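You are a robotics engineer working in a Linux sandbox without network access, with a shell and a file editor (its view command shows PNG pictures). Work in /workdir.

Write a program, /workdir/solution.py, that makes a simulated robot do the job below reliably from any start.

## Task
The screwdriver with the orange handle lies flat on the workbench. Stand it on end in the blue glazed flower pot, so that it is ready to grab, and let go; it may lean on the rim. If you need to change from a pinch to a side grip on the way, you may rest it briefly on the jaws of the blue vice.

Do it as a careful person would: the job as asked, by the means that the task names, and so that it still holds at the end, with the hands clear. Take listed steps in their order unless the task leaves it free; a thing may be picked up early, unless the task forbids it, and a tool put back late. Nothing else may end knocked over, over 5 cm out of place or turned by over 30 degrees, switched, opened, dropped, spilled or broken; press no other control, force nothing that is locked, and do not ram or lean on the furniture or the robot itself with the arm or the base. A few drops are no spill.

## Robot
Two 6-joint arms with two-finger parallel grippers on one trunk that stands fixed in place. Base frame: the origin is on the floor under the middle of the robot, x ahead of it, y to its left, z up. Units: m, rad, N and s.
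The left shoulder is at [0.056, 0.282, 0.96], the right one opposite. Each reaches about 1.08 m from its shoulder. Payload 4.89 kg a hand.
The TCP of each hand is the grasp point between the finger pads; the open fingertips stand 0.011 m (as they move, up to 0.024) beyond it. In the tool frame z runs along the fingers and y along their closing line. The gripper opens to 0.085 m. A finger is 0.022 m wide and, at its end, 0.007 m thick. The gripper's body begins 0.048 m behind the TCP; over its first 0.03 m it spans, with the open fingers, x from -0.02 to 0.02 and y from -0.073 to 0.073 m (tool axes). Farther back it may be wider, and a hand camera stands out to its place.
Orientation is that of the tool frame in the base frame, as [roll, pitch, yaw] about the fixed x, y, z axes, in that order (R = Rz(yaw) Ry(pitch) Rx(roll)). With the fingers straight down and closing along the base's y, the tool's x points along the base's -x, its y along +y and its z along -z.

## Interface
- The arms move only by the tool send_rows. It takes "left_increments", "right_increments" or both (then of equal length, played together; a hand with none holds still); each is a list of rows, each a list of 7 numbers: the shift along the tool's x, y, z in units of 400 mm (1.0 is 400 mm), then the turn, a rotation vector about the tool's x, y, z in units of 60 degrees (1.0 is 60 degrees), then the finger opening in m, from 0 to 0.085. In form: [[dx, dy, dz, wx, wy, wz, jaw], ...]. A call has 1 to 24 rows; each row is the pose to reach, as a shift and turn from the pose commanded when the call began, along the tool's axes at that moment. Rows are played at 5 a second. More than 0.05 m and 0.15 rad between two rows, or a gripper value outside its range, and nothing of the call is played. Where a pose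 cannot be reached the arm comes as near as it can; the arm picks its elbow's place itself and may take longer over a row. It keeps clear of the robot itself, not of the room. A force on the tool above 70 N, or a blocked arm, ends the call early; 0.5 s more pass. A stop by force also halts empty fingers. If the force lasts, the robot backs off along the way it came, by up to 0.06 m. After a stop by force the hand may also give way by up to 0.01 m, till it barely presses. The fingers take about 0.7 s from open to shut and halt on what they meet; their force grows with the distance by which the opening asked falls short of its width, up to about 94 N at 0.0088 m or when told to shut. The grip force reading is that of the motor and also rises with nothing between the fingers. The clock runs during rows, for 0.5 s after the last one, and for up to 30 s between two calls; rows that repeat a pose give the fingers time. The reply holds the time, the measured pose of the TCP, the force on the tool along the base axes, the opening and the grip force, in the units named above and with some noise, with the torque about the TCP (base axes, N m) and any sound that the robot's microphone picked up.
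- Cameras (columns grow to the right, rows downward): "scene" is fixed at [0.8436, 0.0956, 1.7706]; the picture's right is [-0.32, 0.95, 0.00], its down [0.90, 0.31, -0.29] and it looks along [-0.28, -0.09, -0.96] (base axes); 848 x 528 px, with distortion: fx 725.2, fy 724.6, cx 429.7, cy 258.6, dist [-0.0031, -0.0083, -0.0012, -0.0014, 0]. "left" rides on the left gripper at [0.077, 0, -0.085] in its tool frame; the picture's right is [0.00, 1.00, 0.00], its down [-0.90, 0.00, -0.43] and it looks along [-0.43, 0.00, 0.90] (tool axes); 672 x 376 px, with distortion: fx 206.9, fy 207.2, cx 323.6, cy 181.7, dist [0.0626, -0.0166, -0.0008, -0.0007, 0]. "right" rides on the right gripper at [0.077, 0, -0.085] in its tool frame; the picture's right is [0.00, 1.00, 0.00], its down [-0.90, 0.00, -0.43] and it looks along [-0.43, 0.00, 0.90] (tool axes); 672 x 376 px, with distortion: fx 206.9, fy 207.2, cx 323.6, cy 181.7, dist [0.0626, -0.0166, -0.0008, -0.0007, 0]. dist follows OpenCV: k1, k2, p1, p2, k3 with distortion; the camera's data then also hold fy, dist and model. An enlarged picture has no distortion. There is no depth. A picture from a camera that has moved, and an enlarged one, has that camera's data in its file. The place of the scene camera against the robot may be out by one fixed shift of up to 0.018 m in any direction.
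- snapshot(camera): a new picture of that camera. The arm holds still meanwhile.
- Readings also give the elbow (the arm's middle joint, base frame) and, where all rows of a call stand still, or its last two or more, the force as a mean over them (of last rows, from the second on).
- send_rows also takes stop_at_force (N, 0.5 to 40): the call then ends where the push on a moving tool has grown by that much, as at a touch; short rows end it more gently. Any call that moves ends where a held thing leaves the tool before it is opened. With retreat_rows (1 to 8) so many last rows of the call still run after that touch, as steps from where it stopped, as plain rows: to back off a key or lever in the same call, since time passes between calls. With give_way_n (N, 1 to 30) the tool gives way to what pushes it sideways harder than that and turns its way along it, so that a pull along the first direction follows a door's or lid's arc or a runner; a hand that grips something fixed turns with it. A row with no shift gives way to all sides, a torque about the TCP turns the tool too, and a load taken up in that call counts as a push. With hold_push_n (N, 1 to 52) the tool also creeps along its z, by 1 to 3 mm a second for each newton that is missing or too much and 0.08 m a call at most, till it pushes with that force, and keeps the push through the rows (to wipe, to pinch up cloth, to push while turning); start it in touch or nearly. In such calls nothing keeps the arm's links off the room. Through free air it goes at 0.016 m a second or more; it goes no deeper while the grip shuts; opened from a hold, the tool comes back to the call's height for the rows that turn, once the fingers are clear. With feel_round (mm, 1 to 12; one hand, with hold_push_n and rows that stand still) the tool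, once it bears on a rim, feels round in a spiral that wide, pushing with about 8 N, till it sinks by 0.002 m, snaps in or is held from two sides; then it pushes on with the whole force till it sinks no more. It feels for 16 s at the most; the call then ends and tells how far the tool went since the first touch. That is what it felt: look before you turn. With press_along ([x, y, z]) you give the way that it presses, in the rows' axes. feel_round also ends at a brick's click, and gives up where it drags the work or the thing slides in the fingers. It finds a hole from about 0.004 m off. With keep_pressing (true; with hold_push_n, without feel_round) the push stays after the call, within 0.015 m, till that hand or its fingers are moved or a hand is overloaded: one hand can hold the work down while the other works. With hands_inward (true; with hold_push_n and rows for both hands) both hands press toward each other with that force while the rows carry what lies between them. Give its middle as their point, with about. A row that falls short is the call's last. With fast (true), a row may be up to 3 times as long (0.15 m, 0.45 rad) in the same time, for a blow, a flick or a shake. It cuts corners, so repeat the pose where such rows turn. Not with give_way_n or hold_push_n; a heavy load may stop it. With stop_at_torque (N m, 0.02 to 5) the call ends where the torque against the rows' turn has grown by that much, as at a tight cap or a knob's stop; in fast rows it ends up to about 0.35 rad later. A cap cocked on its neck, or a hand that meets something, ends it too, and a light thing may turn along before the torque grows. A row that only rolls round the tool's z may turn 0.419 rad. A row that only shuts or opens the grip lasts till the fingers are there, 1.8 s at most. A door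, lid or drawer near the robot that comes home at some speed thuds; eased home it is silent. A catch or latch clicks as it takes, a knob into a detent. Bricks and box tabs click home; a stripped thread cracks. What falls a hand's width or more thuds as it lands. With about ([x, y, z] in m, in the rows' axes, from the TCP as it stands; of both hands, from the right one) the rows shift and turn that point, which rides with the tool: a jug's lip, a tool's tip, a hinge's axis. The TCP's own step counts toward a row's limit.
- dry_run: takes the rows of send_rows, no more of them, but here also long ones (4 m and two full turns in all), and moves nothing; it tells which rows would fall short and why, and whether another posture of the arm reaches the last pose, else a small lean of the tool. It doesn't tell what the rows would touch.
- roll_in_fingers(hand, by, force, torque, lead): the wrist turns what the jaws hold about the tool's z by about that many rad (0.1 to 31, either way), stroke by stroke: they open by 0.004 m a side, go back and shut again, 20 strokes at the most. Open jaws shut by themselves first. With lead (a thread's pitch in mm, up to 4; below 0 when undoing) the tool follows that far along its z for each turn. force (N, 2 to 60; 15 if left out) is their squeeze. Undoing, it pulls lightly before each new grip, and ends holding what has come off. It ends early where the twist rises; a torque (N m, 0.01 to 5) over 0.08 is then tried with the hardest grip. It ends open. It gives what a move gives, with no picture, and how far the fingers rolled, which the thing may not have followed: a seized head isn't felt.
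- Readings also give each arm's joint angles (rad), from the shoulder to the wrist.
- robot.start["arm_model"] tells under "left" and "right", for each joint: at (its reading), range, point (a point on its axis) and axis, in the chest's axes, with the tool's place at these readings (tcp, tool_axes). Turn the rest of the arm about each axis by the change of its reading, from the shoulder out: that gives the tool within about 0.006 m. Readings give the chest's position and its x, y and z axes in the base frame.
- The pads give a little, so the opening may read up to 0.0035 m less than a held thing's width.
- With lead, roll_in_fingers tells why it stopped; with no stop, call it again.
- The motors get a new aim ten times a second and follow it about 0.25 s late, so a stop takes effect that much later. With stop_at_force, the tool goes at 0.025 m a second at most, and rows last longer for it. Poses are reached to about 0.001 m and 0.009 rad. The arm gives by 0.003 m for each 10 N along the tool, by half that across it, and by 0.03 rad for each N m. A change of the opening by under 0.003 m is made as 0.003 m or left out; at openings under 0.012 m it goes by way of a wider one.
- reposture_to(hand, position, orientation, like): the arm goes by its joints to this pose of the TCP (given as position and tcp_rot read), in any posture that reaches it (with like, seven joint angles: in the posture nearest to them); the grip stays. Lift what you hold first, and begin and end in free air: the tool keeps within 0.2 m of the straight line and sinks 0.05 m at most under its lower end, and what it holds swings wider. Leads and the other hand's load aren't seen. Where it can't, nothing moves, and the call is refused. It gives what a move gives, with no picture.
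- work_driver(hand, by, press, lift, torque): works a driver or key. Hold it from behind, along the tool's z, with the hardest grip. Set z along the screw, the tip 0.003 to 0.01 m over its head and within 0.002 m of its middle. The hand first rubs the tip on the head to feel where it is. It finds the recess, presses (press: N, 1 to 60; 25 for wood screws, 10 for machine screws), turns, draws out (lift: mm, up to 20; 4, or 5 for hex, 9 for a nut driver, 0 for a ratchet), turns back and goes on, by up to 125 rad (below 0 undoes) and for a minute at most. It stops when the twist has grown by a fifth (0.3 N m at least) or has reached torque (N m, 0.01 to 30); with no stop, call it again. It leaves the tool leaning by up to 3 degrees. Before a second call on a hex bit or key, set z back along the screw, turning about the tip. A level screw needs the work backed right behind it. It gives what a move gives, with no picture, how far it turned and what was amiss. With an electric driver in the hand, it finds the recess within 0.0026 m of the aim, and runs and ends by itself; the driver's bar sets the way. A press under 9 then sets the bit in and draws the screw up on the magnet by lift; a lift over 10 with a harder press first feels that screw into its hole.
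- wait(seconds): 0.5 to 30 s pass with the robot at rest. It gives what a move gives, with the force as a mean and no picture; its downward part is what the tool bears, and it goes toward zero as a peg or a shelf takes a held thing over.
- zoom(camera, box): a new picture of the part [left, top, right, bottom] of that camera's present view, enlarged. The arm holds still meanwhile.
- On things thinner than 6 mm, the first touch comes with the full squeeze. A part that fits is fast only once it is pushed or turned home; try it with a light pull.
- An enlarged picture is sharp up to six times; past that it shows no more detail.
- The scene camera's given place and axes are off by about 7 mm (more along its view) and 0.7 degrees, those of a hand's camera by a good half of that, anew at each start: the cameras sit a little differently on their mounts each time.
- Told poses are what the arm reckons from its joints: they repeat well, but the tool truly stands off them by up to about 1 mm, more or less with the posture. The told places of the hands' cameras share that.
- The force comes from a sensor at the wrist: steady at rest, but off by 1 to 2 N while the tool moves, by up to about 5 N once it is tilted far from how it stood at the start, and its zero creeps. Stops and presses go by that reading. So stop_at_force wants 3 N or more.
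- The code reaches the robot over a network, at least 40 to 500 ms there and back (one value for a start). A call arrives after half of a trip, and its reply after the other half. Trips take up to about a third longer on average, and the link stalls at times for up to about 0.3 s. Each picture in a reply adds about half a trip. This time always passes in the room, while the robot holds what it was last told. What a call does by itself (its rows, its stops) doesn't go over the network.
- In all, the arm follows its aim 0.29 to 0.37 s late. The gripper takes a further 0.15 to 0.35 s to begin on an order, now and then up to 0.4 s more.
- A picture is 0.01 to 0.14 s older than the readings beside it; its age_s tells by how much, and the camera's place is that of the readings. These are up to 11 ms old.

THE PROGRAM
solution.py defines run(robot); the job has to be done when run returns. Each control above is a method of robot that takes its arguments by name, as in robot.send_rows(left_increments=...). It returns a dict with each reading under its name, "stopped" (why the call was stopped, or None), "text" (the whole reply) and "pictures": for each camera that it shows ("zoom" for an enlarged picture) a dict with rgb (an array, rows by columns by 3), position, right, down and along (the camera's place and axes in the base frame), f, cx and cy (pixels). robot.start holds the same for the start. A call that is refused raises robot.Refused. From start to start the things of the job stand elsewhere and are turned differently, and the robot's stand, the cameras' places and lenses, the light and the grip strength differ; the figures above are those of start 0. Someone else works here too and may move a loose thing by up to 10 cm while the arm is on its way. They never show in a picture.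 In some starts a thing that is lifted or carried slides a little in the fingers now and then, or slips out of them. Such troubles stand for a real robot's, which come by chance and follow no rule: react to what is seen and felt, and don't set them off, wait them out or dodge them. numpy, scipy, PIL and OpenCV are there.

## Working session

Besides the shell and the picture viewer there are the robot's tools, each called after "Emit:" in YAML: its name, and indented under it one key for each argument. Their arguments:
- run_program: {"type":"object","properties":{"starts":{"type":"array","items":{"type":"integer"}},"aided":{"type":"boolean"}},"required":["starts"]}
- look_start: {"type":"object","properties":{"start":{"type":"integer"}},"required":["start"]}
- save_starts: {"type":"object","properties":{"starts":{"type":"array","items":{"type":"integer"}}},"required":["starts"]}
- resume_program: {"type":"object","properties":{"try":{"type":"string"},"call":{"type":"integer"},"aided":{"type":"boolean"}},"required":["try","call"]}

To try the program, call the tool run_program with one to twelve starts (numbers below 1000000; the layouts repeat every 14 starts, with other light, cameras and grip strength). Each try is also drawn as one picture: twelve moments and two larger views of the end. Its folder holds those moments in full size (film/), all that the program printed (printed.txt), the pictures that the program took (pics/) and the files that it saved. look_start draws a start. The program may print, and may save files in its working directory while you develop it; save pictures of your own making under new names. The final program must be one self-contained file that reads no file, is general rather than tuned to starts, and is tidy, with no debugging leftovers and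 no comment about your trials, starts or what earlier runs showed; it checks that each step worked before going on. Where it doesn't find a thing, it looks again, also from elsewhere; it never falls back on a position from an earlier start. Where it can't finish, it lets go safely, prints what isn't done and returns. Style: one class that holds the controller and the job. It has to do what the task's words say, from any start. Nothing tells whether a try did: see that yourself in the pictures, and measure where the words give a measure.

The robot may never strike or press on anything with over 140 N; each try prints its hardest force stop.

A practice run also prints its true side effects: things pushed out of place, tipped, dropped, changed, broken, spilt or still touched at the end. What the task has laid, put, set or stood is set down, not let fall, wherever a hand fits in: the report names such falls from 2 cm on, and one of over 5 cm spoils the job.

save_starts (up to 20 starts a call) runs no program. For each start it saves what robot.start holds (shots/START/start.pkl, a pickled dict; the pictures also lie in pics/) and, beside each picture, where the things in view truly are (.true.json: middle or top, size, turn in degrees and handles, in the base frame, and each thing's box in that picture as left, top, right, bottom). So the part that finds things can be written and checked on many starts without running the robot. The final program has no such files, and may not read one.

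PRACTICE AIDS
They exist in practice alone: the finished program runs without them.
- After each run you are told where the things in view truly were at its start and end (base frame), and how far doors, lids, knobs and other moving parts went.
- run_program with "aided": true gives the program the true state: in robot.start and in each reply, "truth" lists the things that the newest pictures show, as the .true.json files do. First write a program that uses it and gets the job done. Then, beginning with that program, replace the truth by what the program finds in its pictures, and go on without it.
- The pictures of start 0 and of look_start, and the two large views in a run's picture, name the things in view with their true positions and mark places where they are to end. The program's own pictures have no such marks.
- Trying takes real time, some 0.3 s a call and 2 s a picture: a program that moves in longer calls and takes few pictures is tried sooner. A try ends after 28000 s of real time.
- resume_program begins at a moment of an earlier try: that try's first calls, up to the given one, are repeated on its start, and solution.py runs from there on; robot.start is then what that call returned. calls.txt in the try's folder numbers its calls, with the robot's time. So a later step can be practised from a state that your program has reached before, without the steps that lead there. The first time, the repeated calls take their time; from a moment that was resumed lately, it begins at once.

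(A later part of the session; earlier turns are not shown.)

```bash
cd /workdir && cat src/3_vision.py
```

```text
    # ------------------------------------------------------------------ pictures

    def make_view(self, camera, picture):
        """A white-balanced picture with its camera's data and its colour maps."""
        rgb = cv2.GaussianBlur(picture["rgb"].astype(np.float32), (0, 0), 0.8) + 1.0
        if camera not in self.cast:
            pixels = rgb[::4, ::4].reshape(-1, 3)
            pixels = pixels[pixels.mean(1) > 0.7 * pixels.mean()]
            tints = pixels / pixels.mean(1, keepdims=True)
            grey = np.median(tints, 0)
            for share in (70, 50):
                off = np.abs(tints - grey).max(1)
                grey = np.median(tints[off <= np.percentile(off, share)], 0)
            self.cast[camera] = grey
        rgb /= self.cast[camera]
        hue, sat, value = cv2.split(cv2.cvtColor(rgb, cv2.COLOR_RGB2HSV))
        lit = ramp(sat * value, 5, 11)
        return SimpleNamespace(
            camera=camera, rgb=rgb, hue=hue, sat=sat, value=value,
            orange=lit * ramp(sat, 0.18, 0.32) * ramp(np.abs(hue - 19), 19, 13),
            blue=lit * ramp(sat, 0.08, 0.24) * ramp(np.abs(hue - 224), 36, 24),
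            position=np.array(picture["position"]) + (camera == "scene") * self.scene_shift,
            axes=np.array([picture["right"], picture["down"], picture["along"]]),
            focal=np.array([picture["f"], picture.get("fy", picture["f"])]),
            centre=np.array([picture["cx"], picture["cy"]]),
            dist=picture.get("dist", np.zeros(5)))

    def look(self, camera):
        return self.make_view(camera, self.robot.snapshot(camera=camera)["pictures"][camera])

    @staticmethod
    def project(view, points):
        """Pixels of points; those behind or far beside the camera land off the picture."""
        local = (points - view.position) @ view.axes.T
        depth = np.maximum(local[..., 2], 1e-3)
        x, y = local[..., 0] / depth, local[..., 1] / depth
        k1, k2, p1, p2 = view.dist[:4]
        r2 = np.minimum(x * x + y * y, 4.0)
        near = r2 < 4.0
        gain = 1 + k1 * r2 + k2 * r2 * r2
        bent = np.stack([x * gain + near * (2 * p1 * x * y + p2 * (r2 + 2 * x * x)),
                         y * gain + near * (2 * p2 * x * y + p1 * (r2 + 2 * y * y))], axis=-1)
        return view.centre + view.focal * bent

    @staticmethod
    def in_picture(view, pixels, border=0.0):
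        size = np.array(view.value.shape[::-1]) - 1
        return np.all((pixels >= border) & (pixels <= size - border), axis=-1)

    def sample(self, view, name, pixels):
        """One of the view's maps at these pixels; 0 off the picture."""
        seen = self.in_picture(view, pixels)
        index = np.rint(pixels * seen[..., None]).astype(int)
        return getattr(view, name)[index[..., 1], index[..., 0]] * seen

    def outline(self, view, part, joined):
        """Index pairs of the points between which a convex part's outline runs.

        With `joined`, the part goes on beyond its first ring, which is then no outline.
        """
        pixels = np.clip(self.project(view, part), -3000, 3000).astype(np.float32)
        hull = cv2.convexHull(pixels, returnPoints=False).ravel()
        pairs = np.stack([hull, np.roll(hull, -1)], axis=1)
        free = pairs.max(1) >= RING
        return pairs[free] if joined and free.any() else pairs

    def find_edges(self, view, colour, part, reach):
        """Look across a part's outline for where its colour ends.

        Gives the weights that blend the part's points into points of the outline, the
        outline's normals there and the edges found along these normals.
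        """
        pixels = self.project(view, part)
        first, second = self.outline(view, part, joined=colour == "orange").T
        sides = pixels[second] - pixels[first]
        ends = np.concatenate([[0.0], np.cumsum(np.linalg.norm(sides, axis=1) + 1e-9)])
        count = int(np.clip(ends[-1] / 3, 16, 120))
        place = np.interp((np.arange(count) + 0.5) * ends[-1] / count, ends, np.arange(len(ends)))
        side = place.astype(int)
        blend = np.zeros((count, len(pixels)))
        blend[np.arange(count), first[side]] = 1 - place % 1
        blend[np.arange(count), second[side]] += place % 1
        points = blend @ pixels
        normals = unit(sides[side] @ np.array([[0.0, -1.0], [1.0, 0.0]]))
        normals *= np.sign(dot(normals, points - points.mean(0)))[:, None]

        size = min(ends[-1] / (2 * np.pi), 120.0)
        span = max(2.5, reach * size)
        lag = int(2 * np.clip(0.08 * size, 2, 6))
        steps = 0.5 * np.arange(-int(2 * span) - lag, int(2 * span) + lag + 1)
        lines = points[:, None] + steps[:, None] * normals[:, None]
        where = [lines[..., 1], lines[..., 0]]
        match = map_coordinates(getattr(view, colour), where, order=1)
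        rgb = np.stack([map_coordinates(view.rgb[..., c], where, order=1) for c in range(3)])
        slope = gaussian_filter1d(rgb, 1.0, axis=2, order=1)
        slope = np.linalg.norm(slope - 0.6 * slope.mean(0), axis=0)[:, lag:-lag]
        drop = np.clip(match[:, :-2 * lag] - match[:, 2 * lag:], 0, 0.6)
        steps = steps[lag:-lag]
        best = np.argmax(slope * drop * np.exp(-0.5 * (steps / span) ** 2), axis=1)
        peak = slope ** 4 * (np.abs(steps - steps[best, None]) <= 1.5) + 1e-12
        found = points + normals * (peak @ steps / peak.sum(1))[:, None]
        seen = self.in_picture(view, points, 2) & self.in_picture(view, found, lag / 2 + 2)
        good = seen & (drop[np.arange(count), best] > 0.3)
        return blend[good], normals[good], found[good]

    def fit(self, parts, colour, views, pose, spread):
        """Move a pose until the outlines of parts(pose) lie on the edges in the views.

        `spread` tells how far each of its numbers may be off.
        """
        spread = np.array(spread)
        change = np.zeros(len(pose))
        nudges = np.vstack([np.zeros(len(pose)), 1e-3 * np.eye(len(pose))])
        for reach in (0.5, 0.35, 0.25, 0.15, 0.1, 0.1):
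            shapes = [parts(pose + (change + nudge) * spread) for nudge in nudges]
            misses = []
            for view in views:
                for part in zip(*shapes):
                    blend, normals, found = self.find_edges(view, colour, part[0], reach)
                    misses.append(dot(blend @ self.project(view, np.array(part)) - found, normals))
            misses = np.hstack(misses)
            if misses.shape[1] < 10:
                break
            miss, slopes = misses[0], (misses[1:] - misses[0]).T / 1e-3
            step = np.zeros(len(pose))
            for _ in range(8):
                left = miss + slopes @ step
                weight = 0.25 / (max(0.7, 1.5 * np.median(np.abs(left))) ** 2 + left ** 2)
                step = -np.linalg.solve(slopes.T * weight @ slopes + np.eye(len(pose)),
                                        slopes.T * weight @ miss + change)
            change += step
        return pose + change * spread

    # ------------------------------------------------------------------ finding things

    def behind_pot(self, view, points):
        """Whether the pot hides these points from a camera."""
        hidden = np.zeros(points.shape[:-1], bool)
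        rays = view.position - points
        for height in (0.5, 1.0, POT_HEIGHT):
            share = (self.pot[2] + height * self.pot[3] - points[..., 2]) / rays[..., 2]
            out = np.linalg.norm((points + share[..., None] * rays - self.pot[:3])[..., :2], axis=-1)
            radius = self.pot[3] * np.interp(height, *np.transpose(POT_OUTLINE))
            hidden |= (share > 0) & (out < radius + 0.003)
        return hidden

    def driver_scores(self, view, poses, hidden_worth=0.0):
        """How well each pose matches orange neck, dark grip and orange butt: up to 1."""
        on = [(at, r * np.cos(a), r * np.sin(a))
              for at, r in ((0.535, 0.06), (0.58, 0.058), (0.94, 0.078), (0.975, 0.07),
                            (0.67, 0.066), (0.76, 0.078), (0.85, 0.078))
              for a in (-0.7, 0.0, 0.7)]
        beside = [(at, 0.0, s * r) for s in (-1, 1) for at, r in
                  ((0.46, 0.04), (0.54, 0.088), (0.6, 0.088), (0.945, 0.108), (1.037, 0.04))]
        at, front, aside = np.array(on + beside).T[:, :, None]
        axis = poses[:, None, 3:6]
        across = unit(np.cross(axis, view.position - poses[:, None, :3]))
        points = along(poses[:, None], at) + poses[:, None, 6:] * (
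            front * np.cross(across, axis) + aside * across)
        pixels = self.project(view, points)
        orange = self.sample(view, "orange", pixels)
        value = self.sample(view, "value", pixels[:, :21])
        ends = dot(value[:, :12], orange[:, :12]) / (orange[:, :12].sum(1) + 0.1)
        grip = (ramp(value[:, 12:] / (ends[:, None] + 1), 0.75, 0.5)
                * ramp(self.sample(view, "sat", pixels[:, 12:21]), 0.4, 0.25))
        match = np.hstack([orange[:, :12], grip])
        if hidden_worth:
            match[self.behind_pot(view, points[:, :21])] = hidden_worth
        return (match[:, :6].mean(1) * match[:, 6:12].mean(1) * match[:, 12:].mean(1)
                * (1 - 0.8 * orange[:, 21:].mean(1)))

    def shaft_scores(self, view, poses):
        """How much of a thin line shows where each pose has its shaft: up to 1."""
        at = np.linspace(0.03, 0.42, 14)[:, None, None]
        aside = np.arange(-8, 9)[:, None] * 0.0015
        across = unit(np.cross(poses[:, 3:6], view.position - poses[:, :3]))
        points = along(poses[:, None, None], at) + aside * across[:, None, None]
        light = np.log(self.sample(view, "value", self.project(view, points)) + 5)
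        ridge = np.abs(light[..., 2:-2] - (light[..., :-4] + light[..., 4:]) / 2).max(-1)
        return ramp(np.percentile(ridge, 35, axis=1), 0.03, 0.09)

    @staticmethod
    def driver_parts(pose, reference):
        axis = unit(pose[3:6])
        tip = pose[:3] - GRIP_AT * pose[6] * axis
        return [rings(tip, axis, pose[6], profile, reference) for profile in (NECK, BUTT)]

    def fit_driver(self, views, pose, spread):
        reference = np.eye(3)[np.argmin(np.abs(pose[3:6]))]
        pose = self.fit(lambda p: self.driver_parts(p, reference), "orange", views, pose, spread)
        pose[3:6] = unit(pose[3:6])
        return pose

    def find_lying_driver(self, view, height):
        """The screwdriver lying level with its axis at about this height, or None."""
        spots = lattice(np.arange(*SEARCH_X, 0.004), np.arange(*SEARCH_Y, 0.004), [height])
        spots = spots[self.sample(view, "orange", self.project(view, spots)) > 0.5]
        axes = compass(90)
        poses = np.vstack([drivers(spots[:, None] + (GRIP_AT - end) * self.length * axes, axes,
                                   self.length).reshape(-1, 7) for end in (0.56, 0.965)])
        poses = poses[self.sample(view, "orange", self.project(view, poses[:, :3])) < 0.4]
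        for end in (0.56, 0.965):
            points = along(poses, end)
            poses = poses[(self.sample(view, "orange", self.project(view, points)) > 0.4)
                          | self.behind_pot(view, points)]
        if not len(poses):
            return None
        scores = self.driver_scores(view, poses, HIDDEN_WORTH)
        best = np.argsort(-scores)[:200]
        scores = scores[best] * (0.4 + 0.6 * self.shaft_scores(view, poses[best]))
        if scores.max() < 0.25:
            return None
        pose = self.fit_driver([view], poses[best[np.argmax(scores)]],
                               (0.01, 0.01, 0.004, 0.1, 0.1, 1e-4, 0.008))
        return pose if self.driver_scores(view, pose[None], HIDDEN_WORTH)[0] > 0.3 else None

    @staticmethod
    def pot_parts(pose):
        return [rings(pose[:3], UP, pose[3], POT_OUTLINE, np.array([1.0, 0.0, 0.0]))]

    def pot_scores(self, view, poses, unseen=0.0):
        """How well each pose has blue just inside its outline and none outside: up to 1.

        Where over a quarter of the outline is off the picture, the excess counts as `unseen`.
        """
        shape = self.pot_parts(np.array([0.0, 0.0, 0.0, 1.0]))[0][::2]
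        pixels = self.project(view, poses[:, None, :3] + poses[:, None, 3:] * shape)
        farthest = np.argmax(pixels @ compass(20)[:, :2].T, axis=1)
        outline = np.take_along_axis(pixels, farthest[..., None], axis=1)
        middle = outline.mean(1, keepdims=True)
        inner, edge, outer = (middle + k * (outline - middle) for k in (0.76, 0.9, 1.14))
        seen = self.in_picture(view, inner) & self.in_picture(view, outer)
        inside = (self.sample(view, "blue", inner) + self.sample(view, "blue", edge)) / 2
        contrast = (inside - self.sample(view, "blue", outer)) * seen
        lacking = np.maximum(15 - seen.sum(1), 0)
        return (contrast.sum(1) + unseen * lacking) / (seen.sum(1) + lacking)

    def find_pot(self, views, near=None, within=0.0):
        """The upright pot, within some distance of a pose or else anywhere; or None."""
        if near is None:
            poses = lattice(np.arange(*SEARCH_X, 0.008), np.arange(*SEARCH_Y, 0.008),
                            [self.bench], [RADIUS_SEED])
        else:
            offsets = np.arange(-within, within + 1e-6, 0.005)
            poses = near + lattice(offsets, offsets, [0.0], [0.0])
        mouth = 0.8 * compass(6) + POT_HEIGHT * UP
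        mouths = poses[:, None, :3] + poses[:, None, 3:] * mouth
        poses = poses[np.max([self.sample(view, "blue", self.project(view, mouths)).mean(1)
                              for view in views], axis=0) > 0.4]
        if not len(poses):
            return None
        scores = np.array([self.pot_scores(view, poses) for view in views])
        best = np.argmax(scores.sum(0))
        views = [view for view, score in zip(views, scores[:, best]) if score > 0.4]
        pose = self.fit(self.pot_parts, "blue", views, poses[best],
                        (0.02, 0.02, 0.006, 0.002)) if views else poses[best]
        surprise = 1.0 if near is None else ramp(np.linalg.norm(pose - near), 0.02, 0.08)
        needed = 0.55 + 0.21 * surprise
        shown = any(self.pot_scores(view, pose[None])[0] > needed for view in views)
        return pose if shown else None
```

```bash
cd /workdir && cat src/4_plan.py
```

```text
    def map_clutter(self, views):
        """Mark the space over the grey bench that is coloured in every view that shows it.

        Only what is blue throughout, like the vice, may be tall.
        """
        points = lattice(np.arange(*SEARCH_X, 0.01), np.arange(*SEARCH_Y, 0.01),
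                         self.bench + np.arange(0.02, 0.14, 0.0185))
        shown, coloured, blue = np.zeros((3, len(points)))
        for view in views:
            tinted = (view.sat > 0.2) & (view.sat * view.value > 9)
            view.tinted, view.bluish = (
                cv2.erode(cv2.dilate(mask.astype(np.uint8), np.ones((9, 9))), np.ones((7, 7)))
                for mask in (tinted, tinted & (np.abs(view.hue - 210) < 40)))
            _, dark = cv2.connectedComponents(np.uint8(view.value < 0.5 * np.median(view.value)))
            fingers = np.isin(dark, dark[-1]) & (dark > 0) & (view.camera in HANDS)
            view.open = cv2.erode(np.uint8(~fingers), np.ones((7, 7))) | view.tinted
            pixels = self.project(view, points)
            shown += self.sample(view, "open", pixels)
            coloured += self.sample(view, "tinted", pixels)
            blue += self.sample(view, "bluish", pixels)
        own = cKDTree(along(self.driver, np.linspace(0, 1, 12)[:, None])[:, :2])
        other = ((shown >= 2) & (own.query(points[:, :2])[0] > 0.03)
                 & (np.linalg.norm(points[:, :2] - self.pot[:2], axis=1) > self.pot[3] + 0.02))
        low = other & (coloured == shown) & (points[:, 2] < self.bench + 0.06)
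        tall = other & (blue == shown)
        footing = cKDTree(points[tall & (points[:, 2] < self.bench + 0.03), :2])
        keep = low | tall & (footing.query(points[:, :2], distance_upper_bound=0.1)[0] < 0.1)
        self.clutter = cKDTree(points[keep])

    # ------------------------------------------------------------------ planning

    def strain(self, hand, tools, rise):
        """The cost of coming straight down to these tool poses; infinite where it can't be done."""
        other = HANDS[hand == "left"]
        idle = cKDTree(self.balls(other, self.lookout(other))[0])
        low, high = self.arms[hand].limits.T
        cost = 0.0
        for tool, least_bend in ((tools, 0.3), (shifted(tools, rise * UP), 0.16)):
            angles = self.joints(hand, tool)
            spare = np.minimum(angles - low, high - angles).min(-1)
            bend, swing = angles[..., 2], np.sin(angles[..., 4])
            room = np.minimum(self.clearance(hand, tool),
                              idle.query(self.balls(hand, tool)[0])[0].min(-1) - 0.12)
            possible = (spare > 0.05) & (bend > least_bend) & (swing > 0.45) & (room > 0.004)
            cost += np.where(possible, 0.5 * ramp(spare, 0.25, 0.05) + ramp(bend, 0.7, 0.2) ** 2
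                             + ramp(swing, 0.8, 0.45) ** 2 + 4 * ramp(room, 0.04, 0.0) ** 2, np.inf)
        return cost

    @staticmethod
    def grip_pose(driver, part, slant, skew):
        """The tool pose that takes a lying screwdriver `part` of its length from the tip.

        The fingers are turned by `skew` about the upright; at 0 they slant toward the tip.
        """
        square = frame(-driver[3:6], -UP) @ turn(UP, skew)
        rotation = square @ turn([0, 1, 0], slant)
        depth = GRIP_RADIUS * driver[6] - 0.002
        corner = along(driver, part) + square @ [PAD_CORNER[0] * ramp(slant, 0.7, 0.0), 0.0, depth]
        return corner - rotation @ PAD_CORNER, rotation

    def hold_of(self, driver, part, slant, skew):
        """The screwdriver in the tool frame, once the fingers of this grip have squared it."""
        return to_tool(self.grip_pose(driver, part, slant, np.pi * round(skew / np.pi)), driver)

    def leaning_poses(self, azimuth, back=SEAT_BACK, gap=SEAT_GAP):
        """The screwdriver leaning in the pot toward these azimuths, `gap` off the rim."""
        radius, toward = self.pot[3], level(azimuth)
        run, rise = (back + POT_MOUTH) * radius - gap, (POT_HEIGHT - POT_FLOOR) * radius
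        lean = np.arctan2(run, rise) - np.arcsin(GRIP_RADIUS * self.length / np.hypot(run, rise))
        axis = np.cos(lean) * UP + np.sin(lean) * toward
        tip = self.pot[:3] + radius * (POT_FLOOR * UP - back * toward)
        return drivers(tip + GRIP_AT * self.length * axis, axis, self.length)

    @staticmethod
    def tool_for(driver, held, spin):
        """Tool poses that give the held screwdriver these poses; at spin 0 the hand is on top."""
        rotation = frame(driver[..., 3:6], -UP) @ turn([1, 0, 0], spin) @ frame(held[3:6], UP).T
        return driver[..., :3] - rotation @ held[:3], rotation

    def plan_placing(self, hand, held):
        """The cost of the best way to set the screwdriver in the pot, its azimuth and spin.

        The handle should rather lean over the bench than toward its edge.
        """
        azimuth, spin = np.radians(lattice(np.arange(0, 360, 15), np.arange(-120, 121, 20))).T
        if np.linalg.norm(held[:3]) > 0.05 or held[3] > 0:
            return np.inf, 0.0, 0.0
        tools = self.tool_for(self.leaning_poses(azimuth), held, spin)
        cost = (self.strain(hand, tools, ENTRY_HEIGHT) + 0.3 * spin ** 2
                + 0.8 * ramp(np.cos(azimuth), 0.7, -1.0))
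        best = np.argmin(cost)
        return cost[best], azimuth[best], spin[best]

    def grip_options(self, driver, grips, costs):
        """Those of the grips that a hand can make, as (cost, hand, grip), the best first."""
        tools = tuple(map(np.array, zip(*(self.grip_pose(driver, *grip) for grip in grips))))
        return sorted((cost, hand, tuple(grip)) for hand in HANDS
                      for cost, grip in zip(self.strain(hand, tools, 0.12) + costs, grips)
                      if np.isfinite(cost))

    def plan_grip(self, driver):
        """The best (cost, hand, grip) with which one hand does the whole job, or None."""
        grips = lattice([GRIP_AT], np.radians(np.arange(0, 51, 10)), np.radians(np.arange(-10, 11, 5)))
        awkward = 3 * np.abs(grips[:, 1] - np.radians(42)) + 12 * np.abs(grips[:, 2])
        best, least = None, np.inf
        for cost, hand, grip in self.grip_options(driver, grips, awkward):
            if cost >= least:
                break
            cost += self.plan_placing(hand, self.hold_of(driver, *grip))[0]
            if cost < least:
                best, least = (cost, hand, grip), cost
        return best

    def plan_fetching(self, driver):
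        """The best (cost, hand, grip) just to get the screwdriver out of an awkward place."""
        grips = lattice([0.15, 0.28, 0.4, GRIP_AT, 0.88], np.radians([0, 15, 30, 45]), [0.0, np.pi])
        on_shaft = grips[:, 0] < 0.5
        awkward = 3 * np.abs(grips[:, 0] - GRIP_AT) + grips[:, 1] + (on_shaft == (grips[:, 2] == 0))
        options = self.grip_options(driver, grips, awkward)
        if not options:
            raise RuntimeError("no hand can get at the screwdriver")
        return options[0]
```

```bash
cd /workdir && cat src/5_job.py; cat mk.sh; cat dev/wrap.py dev/off.py dev/ed.py dev/sum.sh dev/tv.py
```

```text
    # ------------------------------------------------------------------ keeping track

    def stand_back(self):
        for hand in sorted(HANDS, key=lambda h: h != self.hand):
            self.travel(hand, self.lookout(hand))

    def search(self, name, views, find):
        """The first pose that find(view) gives, in these views or in closer ones."""
        for view in views:
            if (pose := find(view)) is not None:
                return pose
        for ahead, inward in ((0.18, 0.25), (0.18, 0.0)):
            for self.hand in [self.hand] if self.held is not None else HANDS:
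                position, rotation = self.lookout(self.hand)
                self.travel(self.hand, (position + [ahead, inward * SIDE[self.hand], -0.06],
                                        rotation @ turn([0, 1, 0], 0.4)))
                pose = find(self.look(self.hand))
                self.stand_back()
                if pose is not None:
                    return pose
        raise RuntimeError(f"the {name} was not found")

    def locate_pot(self, scene, hand_views):
        """Find the pot, and by it correct the scene camera's place against the hands'."""
        rough = self.find_pot([scene])
        pot = self.find_pot(hand_views, rough, 0.06)
        if pot is None or rough is None:
            return rough if pot is None else pot
        seen = self.fit(self.pot_parts, "blue", [scene], np.r_[rough[:2], pot[2:]],
                        (0.02, 0.02, 1e-5, 0.002))
        self.scene_shift += pot[:3] - seen[:3]
        scene.position += pot[:3] - seen[:3]
        return pot

    def survey(self):
        """Stand back and find the pot; gives the views of all cameras."""
        self.stand_back()
        views = [self.look(camera) for camera in ("scene", *HANDS)]
        pot = self.locate_pot(views[0], views[1:])
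        self.pot = self.search("pot", [], lambda view: self.find_pot([view])) if pot is None else pot
        self.bench = self.pot[2]
        return views

    def follow_pot(self, view):
        """Find the pot again around its last place: in this view, or else in another camera's."""
        for camera in (self.hand, HANDS[self.hand == "left"], "scene"):
            pot = self.find_pot([view if camera == self.hand else self.look(camera)], self.pot, 0.13)
            if pot is not None:
                if camera == self.hand or np.linalg.norm(pot[:2] - self.pot[:2]) > 0.02:
                    self.pot = pot
                return
        raise RuntimeError("the pot was lost from view")

    def follow_held(self, view):
        """Measure how the screwdriver now sits between the fingers."""
        tool = self.tool(self.hand)
        slide, sink, swing = lattice(np.arange(-12, 13) * 0.004, np.arange(-4, 5) * 0.004,
                                     np.arange(-10, 11) * 0.08).T[..., None]
        axis, across = self.held[3:6], np.cross(self.held[3:6], [0, 1, 0])
        poses = drivers(tool[0] + (self.held[:3] + slide * axis + sink * across) @ tool[1].T,
                        (np.cos(swing) * axis + np.sin(swing) * across) @ tool[1].T, self.length)
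        change = np.abs(slide) + 3 * np.abs(sink) + 0.15 * np.abs(swing)
        pose = poses[np.argmax(self.driver_scores(view, poses) - change[:, 0])]
        pose = self.fit_driver([view], pose, (0.005, 0.005, 0.005, 0.1, 0.1, 0.1, 1e-5))
        if self.driver_scores(view, pose[None])[0] > 0.3:
            self.held = to_tool(tool, pose)

    def stands_in_pot(self, views):
        """Whether two views agree that the handle stands out over the pot's rim."""
        azimuth, back, gap, aside = lattice(
            np.radians(np.arange(0, 360, 3)), np.arange(0.3, 1.0, 0.15),
            np.arange(-0.012, 0.009, 0.004), np.arange(-0.012, 0.013, 0.006)).T
        poses = self.leaning_poses(azimuth, back[:, None], gap[:, None])
        poses[:, :3] += aside[:, None] * level(azimuth + np.pi / 2)
        scores = np.array([self.driver_scores(view, poses).reshape(120, -1).max(1) for view in views])
        self.debug = scores.max(1).round(2), scores.argmax(1) * 3
        return (maximum_filter1d(scores, 11, mode="wrap") > 0.4).sum(0).max() >= 2

    # ------------------------------------------------------------------ the job

    def approach(self):
        """Bring a hand over the screwdriver; gives the grip and the view from there."""
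        for _ in range(4):
            _, hand, grip = self.plan_grip(self.driver) or self.plan_fetching(self.driver)
            if hand != self.hand:
                self.stand_back()
                self.hand = hand
            self.travel(hand, shifted(self.grip_pose(self.driver, *grip), 0.12 * UP))
            view = self.look(hand)
            seen = self.find_lying_driver(view, self.driver[2])
            if seen is None:
                raise RuntimeError("the screwdriver is no longer where it lay")
            self.follow_pot(view)
            moved = (np.linalg.norm(seen[:2] - self.driver[:2]) > 0.025
                     or seen[3:6] @ self.driver[3:6] < 0.99)
            self.driver = seen
            if not moved and np.isfinite(self.strain(hand, self.grip_pose(seen, *grip), 0.1)):
                return grip, view
        raise RuntimeError("the screwdriver did not stay in one place")

    def reach_down(self, grip, view):
        """Lower the open fingers around the screwdriver, measuring it on the way."""
        hand, views = self.hand, [view]
        self.jaw[hand] = JAW_READY
        for height in (0.045, 0.01):
            goal = shifted(self.grip_pose(self.driver, *grip), height * UP)
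            if height > 0.03:
                self.move(hand, goal, step=0.025)
            elif self.feel_to(hand, goal, step=0.005, force=5):
                raise RuntimeError("the fingers met something over the screwdriver")
            if grip[0] < 0.5:
                continue
            views.append(self.look(hand))
            self.driver = self.fit_driver(views, self.driver, (0.01, 0.01, 0.015, 0.1, 0.1, 1e-4, 0.01))
            if self.driver_scores(views[-1], self.driver[None], HIDDEN_WORTH)[0] < 0.3:
                raise RuntimeError("the screwdriver is no longer under the hand")
        tool = self.grip_pose(self.driver, *grip)
        if self.feel_to(hand, shifted(tool, 0.008 * UP), shifted(tool, -0.016 * UP), step=0.002, force=4):
            tool[0][2] = self.tool(hand)[0][2] + 0.004 * np.cos(grip[1]) + 0.0015
        self.move(hand, tool)

    def pick_up(self, views):
        height = self.bench + GRIP_RADIUS * self.length
        self.driver = self.search("screwdriver", views, lambda v: self.find_lying_driver(v, height))
        self.home = self.driver[:3] if self.home is None else self.home
        self.map_clutter(views)
        grip, view = self.approach()
        self.reach_down(grip, view)
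        hand, self.length = self.hand, self.driver[6]
        self.set_jaw(hand, 0.0, rows=6)
        self.set_jaw(hand, 0.0)
        width = 2 * self.length * (SHAFT_RADIUS if grip[0] < 0.5 else GRIP_RADIUS)
        if not max(width - 0.008, 0.001) < self.reading[f"{hand}_grip_width"] < width + 0.008:
            raise RuntimeError("the fingers did not shut on the screwdriver")
        self.held = self.hold_of(self.driver, *grip)
        self.lift_off()
        self.follow_held(self.look(hand))

    def lift_off(self):
        """Raise the screwdriver a little, away from its neighbours and from the bench's edge."""
        hand, tool = self.hand, self.aim[self.hand]
        shifts = np.vstack([reach * compass(12) for reach in (0.0, 0.02, 0.04)]) + 0.025 * UP
        tools = tool[0] + shifts, np.tile(tool[1], (len(shifts), 1, 1))
        room = self.room_around(to_base(tools, self.held), lying=True)
        cost = self.strain(hand, tools, 0.0) + 10 * ramp(room, 0.03, -0.03) - 10 * shifts[:, 0]
        self.move(hand, shifted(tool, 0.008 * UP), shifted(tool, shifts[np.argmin(cost)]), step=0.015)

    def over_pot(self, azimuth, spin, height):
        """The tool pose with the screwdriver this high over its seat."""
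        return shifted(self.tool_for(self.leaning_poses(azimuth), self.held, spin), height * UP)

    def tipped_to_pot(self, tool):
        """A tool pose tipped so that the camera has the pot in view, as far as the arm allows."""
        x, _, z = (self.pot[:3] + self.pot[3] * UP - tool[0]) @ tool[1] - CAMERA_PLACE
        tilts = np.linspace(0.0, max(np.arctan2(x, z) + 0.12, 0.0), 8)
        tools = np.tile(tool[0], (8, 1)), tool[1] @ turn([0, 1, 0], tilts)
        return tool[0], tools[1][np.argmin(self.strain(self.hand, tools, 0.0) - 10 * tilts)]

    def line_up(self):
        """Carry the screwdriver over the pot; gives the azimuth, the spin and the view."""
        for _ in range(4):
            cost, azimuth, spin = self.plan_placing(self.hand, self.held)
            if not np.isfinite(cost):
                self.lay_down()
                raise RuntimeError("the pot can't be reached with this grip")
            entry = self.over_pot(azimuth, spin, ENTRY_HEIGHT)
            self.travel(self.hand, self.tipped_to_pot(entry))
            view = self.look(self.hand)
            self.follow_held(view)
            self.follow_pot(view)
            seat = self.over_pot(azimuth, spin, 0.0)
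            if (np.linalg.norm(self.over_pot(azimuth, spin, ENTRY_HEIGHT)[0] - entry[0]) < 0.03
                    and np.isfinite(self.strain(self.hand, seat, ENTRY_HEIGHT))):
                return azimuth, spin, view
        raise RuntimeError("screwdriver and pot could not be lined up")

    def set_in_pot(self):
        """Lower the screwdriver into its seat and let go; gives a close view of the result."""
        azimuth, spin, view = self.line_up()
        hand, views = self.hand, [view]
        for height in (ENTRY_HEIGHT, 0.06, 0.022):
            if height == ENTRY_HEIGHT:
                self.move(hand, self.over_pot(azimuth, spin, height))
            elif self.feel_to(hand, self.over_pot(azimuth, spin, height), step=0.005, force=4):
                raise RuntimeError("the screwdriver met something on its way into the pot")
            views.append(self.look(hand))
            self.follow_held(views[-1])
            self.pot = self.fit(self.pot_parts, "blue", views, self.pot, (0.01, 0.01, 0.005, 0.002))
            if self.pot_scores(views[-1], self.pot[None], unseen=0.6)[0] < 0.42:
                raise RuntimeError("the pot is no longer under the screwdriver")
        if not self.feel_to(hand, *(self.over_pot(azimuth, spin, height) for height in (0.012, -0.02)),
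                            step=0.0015, force=3):
            raise RuntimeError("the screwdriver found no seat in the pot")
        self.let_go()
        return self.look(hand)

    def let_go(self):
        """Open the fingers slowly and draw them off the handle."""
        hand, self.held = self.hand, None
        self.set_jaw(hand, 0.07, rows=10)
        back = shifted(self.aim[hand], -0.06 * self.aim[hand][1][:, 2])
        self.move(hand, back, shifted(back, 0.05 * UP), step=0.02)

    def lay_down(self):
        """Put the screwdriver back on the bench, if possible where one hand can do the job."""
        hand = self.hand
        toward, inward = lattice([0.0, 0.25, 0.5], [0.0, 0.04, 0.08, 0.12]).T[..., None]
        places = self.home + toward * (self.pot[:3] - self.home) * [1, 1, 0] + inward * [1, 0, 0]
        poses = drivers(places, compass(12)[:, None], self.length)
        tools = self.tool_for(poses, self.held, 0.0)
        costs = (np.minimum(self.strain(hand, tools, 0.08), 100)
                 + 50 * ramp(self.room_around(poses, lying=True), 0.06, -0.01) ** 2
                 - poses[..., 3:6] @ self.aim[hand][1] @ self.held[3:6])
        spots = [(cost.min(), pose[np.argmin(cost)]) for cost, pose in zip(costs, poses)]
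        _, pose = min(spots, key=lambda spot: spot[0] + (self.plan_grip(spot[1]) or [20])[0])
        place = self.tool_for(pose, self.held, 0.0)
        self.travel(hand, shifted(place, 0.03 * UP))
        self.feel_to(hand, shifted(place, -0.02 * UP), step=0.0025, force=4)
        self.let_go()

    def get_clear(self):
        """After a step has failed: open an empty hand, and lift it off the work."""
        hand = self.hand
        if hand is None:
            return
        if self.held is None:
            self.set_jaw(hand, max(self.jaw[hand], JAW_READY))
        rise = min(self.bench + 0.25 - self.aim[hand][0][2], 0.11)
        if rise > 0:
            self.play(hand, self.spaced(hand, [shifted(self.aim[hand], rise * UP)], 0.015))

    def run(self):
        close_views, failed = [], False
        for _ in range(ROUNDS):
            try:
                if failed:
                    self.get_clear()
                views = self.survey()
                if self.held is None:
                    if self.stands_in_pot(views + close_views):
                        print("The screwdriver stands in the pot.")
                        return
                    self.pick_up(views)
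                close_views, failed = [self.set_in_pot()], False
            except (RuntimeError, self.robot.Refused) as failure:
                print(f"Starting over: {failure}.")
                failed = True
        print("Not done: the screwdriver was not seen standing in the pot.")
        try:
            self.get_clear()
            if self.held is not None:
                self.lay_down()
            self.stand_back()
        except (RuntimeError, self.robot.Refused) as failure:
            print(f"The hands may not be clear: {failure}.")


def run(robot):
    ScrewdriverJob(robot).run()
#!/bin/bash
cd /workdir; cat src/*.py > solution.py; [ "$1" = dev ] && cat dev/wrap.py >> solution.py; python3 -m py_compile solution.py


# ---- development wrapper: logging only
import pickle
class _Spy:
    def __init__(s,robot,log): s._r=robot; s.start=robot.start; s.Refused=robot.Refused; s.log=log; s.T={}; s.rec=[]; s.last=robot.start; s.n=0; s.job=None
    def __getattr__(s,name):
        f=getattr(s._r,name)
        def g(**k):
            r=f(**k); s.n+=1
            if 'time_s' in r: s.last=r
            for t in r.get('truth',[]) if r['pictures'] else []:
                o=s.T.get(t['name']); s.T[t['name']]=t; c='centre' if 'centre' in t else 'top'
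                if o and t['name']!='glazed flower pot' and np.linalg.norm(np.array(o[c])-t[c])>0.003 and (t['name']!='cross screwdriver' or s.job.held is None): s.log('MOVED',t['name'],o[c],t[c],o.get('yaw'),t.get('yaw'))
            for c,p in r['pictures'].items():
                q={a:b for a,b in p.items() if a!='rgb'}; q['png']=cv2.imencode('.png',p['rgb'])[1]
                import inspect
                s.rec.append(dict(cam=c,pic=q,T=dict(s.T),held=s.job.held is not None,hand=s.job.hand,where=[f.function for f in inspect.stack()[2:5]],r={a:b for a,b in s.last.items() if a not in('pictures','truth','text')}))
                s.log('  #%d pic %d %s'%(s.n,len(s.rec)-1,c))
            if name=='send_rows':
                h='left' if 'left_increments' in k else 'right'
                ex={a:b for a,b in r.items() if a not in s.start and 'allow' not in a and 'mean' not in a and 'stopped' not in a}
                s.log('  #%d t%.1f %s n%d %s w%.4f f%.0f F%s %s %s'%(s.n,r['time_s'],h[0],len(k[h+'_increments']),r[h+'_position'],r[h+'_grip_width'],r[h+'_finger_force'],r[h+'_contact_force'],(r['stopped'] or '').replace('the force on the tool changed by as much as was asked','TOUCH').split('; the commanded')[0],ex or ''))
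            return r
        return g
def _td(T):
    sd=T['cross screwdriver']; a=unit(np.array(sd['handles'][0])-sd['centre'])
    if abs(a[2])<0.03: a=-level(np.radians(sd['yaw']))
    L=sd['size'][0]; return drivers(np.array(sd['centre'])+a*L*(GRIP_AT-.5),a,L)
def _tp(T):
    t=T['blue pot']; R=T['glazed flower pot']['size'][0]/2 if 'glazed flower pot' in T else t['size'][0]*1.06
    return np.array([t['top'][0],t['top'][1],t['top'][2]-0.005,R])
def run(robot):
    np.set_printoptions(suppress=True,linewidth=200,precision=3)
    out=open('log.txt','w')
    def log(*a): out.write(' '.join(map(str,a))+'\n'); out.flush()
    import builtins
    def both(*a): log('PRINT',*a); builtins.print(*a)
    globals()['print']=both
    spy=_Spy(robot,log); J=ScrewdriverJob(spy); spy.job=J
    mm=lambda v:np.round(np.asarray(v)*1000,1)
    def derr(d):
        if d is None: return None
        if 'cross screwdriver' not in spy.T: return d
        t=_td(spy.T); return 'grip err %s tip err %s dL %s'%(mm((d-t)[:3]),mm(along(d,0)-along(t,0)),mm(d[6]-t[6]))
    def perr(p):
        if p is None: return None
        return 'err %s'%mm(p-_tp(spy.T)) if 'blue pot' in spy.T else p
    def heldinfo(r):
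        if J.held is None: return None
        tl=J.tool(J.hand); f=lambda h:'%s %.1f'%(mm(h[:3]),np.degrees(np.arctan2(-h[5],-h[3])))
        return '%s est %s'%(r,f(J.held))+(' true %s '%f(to_tool(tl,_td(spy.T)))+derr(to_base(tl,J.held))+' pot %s'%perr(J.pot) if spy.T else '')
    def hook(name,fmt):
        if not hasattr(J,name): return
        f=getattr(J,name)
        def g(*a,**k):
            if fmt is None: log(name.upper())
            r=f(*a,**k)
            if fmt: log(name,fmt(r))
            return r
        setattr(J,name,g)
    hook('locate_pot',lambda p:'%s shift %s'%(perr(p),mm(J.scene_shift))); hook('find_lying_driver',derr); [hook(n,lambda b:b and (round(float(b[0]),2),b[1],float(b[2][0]),np.degrees(b[2][1:]))) for n in ('plan_grip','plan_fetching')]
    hook('follow_pot',lambda r:perr(J.pot)); hook('follow_held',heldinfo); hook('stands_in_pot',lambda r:(r,getattr(J,'debug',''))); hook('line_up',lambda r:np.degrees(r[:2]))
    for n in ('survey','pick_up','set_in_pot','lay_down','get_clear'): hook(n,None)
    lg=J.let_go
    def let_go():
        if 'truth' in robot.start: J.look(J.hand)
        log('LET_GO',heldinfo(''))
        if spy.T: t=_td(spy.T); log('SEAT lean %.0f tip'%np.degrees(np.arccos(t[5])),mm(along(t,0)-_tp(spy.T)[:3]))
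        lg()
    J.let_go=let_go
    try: J.run()
    finally:
        if spy.T:
            t=_td(spy.T); log('END lean %.0f tip'%np.degrees(np.arccos(t[5])),mm(along(t,0)-_tp(spy.T)[:3]))
        pickle.dump(dict(rec=spy.rec,start={a:b for a,b in robot.start.items() if a!='pictures'}),open('rec.pkl','wb'))
import sys,time,glob; sys.path.insert(0,'/workdir/dev')
from util import *
exec(''.join(open(f).read() for f in sorted(glob.glob('/workdir/src/*.py'))))
np.set_printoptions(suppress=True,linewidth=200,precision=3)
def true_driver(sd):
    a=unit(np.array(sd['handles'][0])-sd['centre'])
    if sd['tilt']==0: a=-level(np.radians(sd['yaw']))
    L=sd['size'][0]; return drivers(np.array(sd['centre'])+a*L*(GRIP_AT-.5),a,L)
def true_pot(T):
    t=T['blue pot']; R=T['glazed flower pot']['size'][0]/2 if 'glazed flower pot' in T else t['size'][0]*1.06
    return np.array([t['top'][0],t['top'][1],t['top'][2]-0.005,R])
def true_vice(T):
    if 'bench vice jaw' not in T: return np.array([[0.75,-0.3,0.9]])
    J=np.array(T['bench vice jaw']['centre'])-[0,0,.081]; a=unit(np.array(T['bench vice jaw']['axis'])); M=np.array([a,np.cross(UP,a),UP])
    B=[((-0.025,0.025),(-0.058,0.058),(0.04,0.13)),((0.075,0.115),(-0.058,0.058),(0.0,0.13)),((0.115,0.185),(-0.04,0.04),(0,0.09)),((0.035,0.2),(-0.072,0.072),(0,0.018)),((-0.06,-0.04),(-0.095,0.095),(0.045,0.065))]
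    return J+np.vstack([lattice(*[np.linspace(*r,6) for r in b]) for b in B])@M
def job(st): return ScrewdriverJob(SimpleNamespace(start=st))
def rec(run):
    D=pickle.load(open(glob.glob(f'/workdir/runs/{run}/**/rec.pkl',recursive=True)[0],'rb'))
    for r in D['rec']: r['pic']['rgb']=cv2.imdecode(r['pic'].pop('png'),1)
    return D
def sub(p,a,b):
    p='/workdir/src/'+p; s=open(p).read(); assert a in s,(p,a); open(p,'w').write(s.replace(a,b))
def between(p,a,b,new):
    p='/workdir/src/'+p; s=open(p).read(); i=s.index(a); j=s.index(b,i) if b else len(s); open(p,'w').write(s[:i]+new+s[j:])
#!/bin/bash
for d in $(ls -d /workdir/runs/$1_start* | sort -V); do echo "== $(basename $d)"; grep -E 'MOVED|SEAT|END|left the tool|stands_in_pot \(np.True|line_up|plan_|PRINT [SN]|LAY' $d/log.txt | sed -e 's/cross screwdriver/sd/; s/, dtype=float32//; s/array//g; s/stands_in_pot (np.True_,/ok/; s/PRINT Starting over//' | awk '/^LAY/{l=12;print;next} l>0&&/^plan_grip/{l--;next} /^SEAT/{s=1;print;next} s&&/^MOVED sd/{s=0;next} {print}' | uniq | cut -c1-130 | head -${2:-14} | tr '\n' ';' | tr -s ' '; echo; done
import sys,time; sys.path.insert(0,'dev')
from util import *
src=open('src/0_head.py').read()+"class V:\n    def __init__(self):\n        self.cast={};self.orange_hue=(20,14);self.scene_shift=np.zeros(3);self.length=LENGTH_SEED;self.bench=BENCH_SEED\n"+open('src/3_vision.py').read()
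exec(src)
def true_driver(sd):
    a=unit(np.array(sd['handles'][0])-sd['centre'])
    if sd['tilt']==0: a=-level(np.radians(sd['yaw']))
    L=sd['size'][0]; return drivers(np.array(sd['centre'])+a*L*(GRIP_AT-.5),a,L)
def true_pot(T):
    t=T['blue pot']; R=T['glazed flower pot']['size'][0]/2 if 'glazed flower pot' in T else t['size'][0]*1.06
    return np.array([t['top'][0],t['top'][1],t['top'][2]-0.005,R])
if __name__=='__main__':
  np.set_printoptions(suppress=True,linewidth=200); A=[]
  for s in range(int(sys.argv[1]),int(sys.argv[2])):
    st,T=start(s); v=V(); t=time.time()
    view=v.make_view('scene',st['pictures']['scene'])
    d=v.find_lying_driver(view,0.895); t1=time.time(); p=v.find_pot([view]); td=true_driver(T['cross screwdriver']); tp=true_pot(T)
    if d is None or p is None: print(s,'MISSING',d,p); continue
    ang=np.degrees(np.arccos(np.clip(d[3:6]@td[3:6],-1,1)))
    rev=drivers(along(d,0.70),-d[3:6],d[6])
    hue=np.median(v.sample(view,'hue',v.project(view,along(d,np.array([.52,.54,.56,.95,.96])[:,None]))))
    row=[np.linalg.norm((d-td)[:2])*1000,ang,np.linalg.norm((p-tp)[:2])*1000,np.linalg.norm((p-tp)[:2]-(d-td)[:2])*1000,v.driver_scores(view,d[None])[0],v.shaft_scores(view,d[None])[0],v.shaft_scores(view,rev[None])[0],v.pot_scores(view,p[None])[0],hue,t1-t,time.time()-t1]
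    A.append(row)
    if row[0]>45 or ang>4 or row[2]>45: print(s,np.round(row,2))
    # false positives once the true things are painted out
    for nm,P in (('orange',np.concatenate(v.driver_parts(d,UP))),('blue',v.pot_parts(p*[1,1,1,1.1])[0])):
        cv2.fillConvexPoly(getattr(view,nm),cv2.convexHull(v.project(view,P).astype('i4')),0)
    d=v.find_lying_driver(view,0.895); p=v.find_pot([view])
    if d is not None: print(s,'false driver',d.round(2),v.driver_scores(view,d[None]))
    if p is not None: print(s,'false pot',p.round(3),v.pot_scores(view,p[None]))
  print('derr ang perr rel dscore shaft revshaft pscore hue t t'); print(np.percentile(A,[0,10,50,90,100],axis=0).round(2))
```

```bash
cd /workdir/dev && cat mv.py util.py; ls; grep -n "pic " ../runs/011_start8/log.txt | head -40
```

```text
from off import *
# mv.py run:where-or-indices ... : montage of recorded pictures with true outlines
out=[]
for a in sys.argv[1:]:
    run,sel=a.split(':'); D=rec(run); J=job(D['start'])
    for r in D['rec'][:3]: J.make_view(r['cam'],r['pic'])
    idx=list(map(int,sel.split(','))) if sel[0] in '-0123456789' else [i for i,r in enumerate(D['rec']) if sel in r['where'] and r['cam']==r['hand']]
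    for i in idx:
        r=D['rec'][i]; v=J.make_view(r['cam'],r['pic']); im=r['pic']['rgb'][...,::-1].copy(); P=lambda x:tuple(J.project(v,x).round().astype(int).tolist()); txt=''
        if r['T'] and 'cross screwdriver' in r['T']:
            d=true_driver(r['T']['cross screwdriver']); p=true_pot(r['T'])
            for part in J.pot_parts(p):
                for a,b in J.outline(v,part,False): cv2.line(im,P(part[a]),P(part[b]),(0,255,0),1)
            cv2.circle(im,P(along(d,0)),3,(0,0,255),1); txt=' pot %.2f drv %.2f'%(J.pot_scores(v,p[None])[0],J.driver_scores(v,d[None])[0])
        im=cv2.resize(im,(672,376)); cv2.putText(im,f'{run} {i} {r["cam"]}'+txt,(5,15),0,.5,(0,255,255)); out.append(im)
while len(out)%3: out.append(0*out[0])
cv2.imwrite('/workdir/my/m.png',np.vstack([np.hstack(out[i:i+3]) for i in range(0,len(out),3)]))
import json,cv2,numpy as np,pickle
def load(f):
    f=f.replace('.png','')
    pic={k:(np.array(v) if isinstance(v,list) else v) for k,v in json.load(open(f+'.json')).items()}
    pic['rgb']=cv2.imread(f+'.png')[...,::-1].copy()
    return pic
def start(s):
    st=pickle.load(open(f'/workdir/shots/{s}/start.pkl','rb')); d={}
    for k in (s,s%14):
      for c in ['scene','left','right']:
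        for t in json.load(open(f'/workdir/shots/{k}/pics/000_{c}.true.json'))['things']: d.setdefault(t['name'],t)
    return st,d
base.py
cal.py
cal2.py
cal3.py
col.py
ed.py
exp2.py
grid.py
mv.py
off.py
ov.py
prof.py
sum.sh
tc.py
th.py
tp.py
tv.py
tv2.py
util.py
vice.py
wrap.py
4:  #3 pic 0 scene
5:  #4 pic 1 left
6:  #5 pic 2 right
13:  #7 pic 3 left
15:  #8 pic 4 right
18:  #10 pic 5 left
20:  #12 pic 6 left
26:  #18 pic 7 left
39:  #23 pic 8 scene
40:  #24 pic 9 left
41:  #25 pic 10 right
49:  #27 pic 11 left
53:  #30 pic 12 right
57:  #33 pic 13 left
61:  #36 pic 14 right
68:  #39 pic 15 scene
69:  #40 pic 16 left
70:  #41 pic 17 right
78:  #43 pic 18 left
82:  #46 pic 19 right
86:  #49 pic 20 left
90:  #52 pic 21 right
97:  #55 pic 22 scene
98:  #56 pic 23 left
99:  #57 pic 24 right
107:  #59 pic 25 left
111:  #62 pic 26 right
115:  #65 pic 27 left
119:  #68 pic 28 right
126:  #71 pic 29 scene
127:  #72 pic 30 left
128:  #73 pic 31 right
137:  #75 pic 32 right
139:  #76 pic 33 left
143:  #78 pic 34 right
151:  #82 pic 35 scene
152:  #83 pic 36 left
153:  #84 pic 37 right
161:  #86 pic 38 left
165:  #89 pic 39 right
```

```bash
cd /workdir/dev && python3 mv.py 011_start8:8,9,10,11,12,13
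```

```text
(no output)
```

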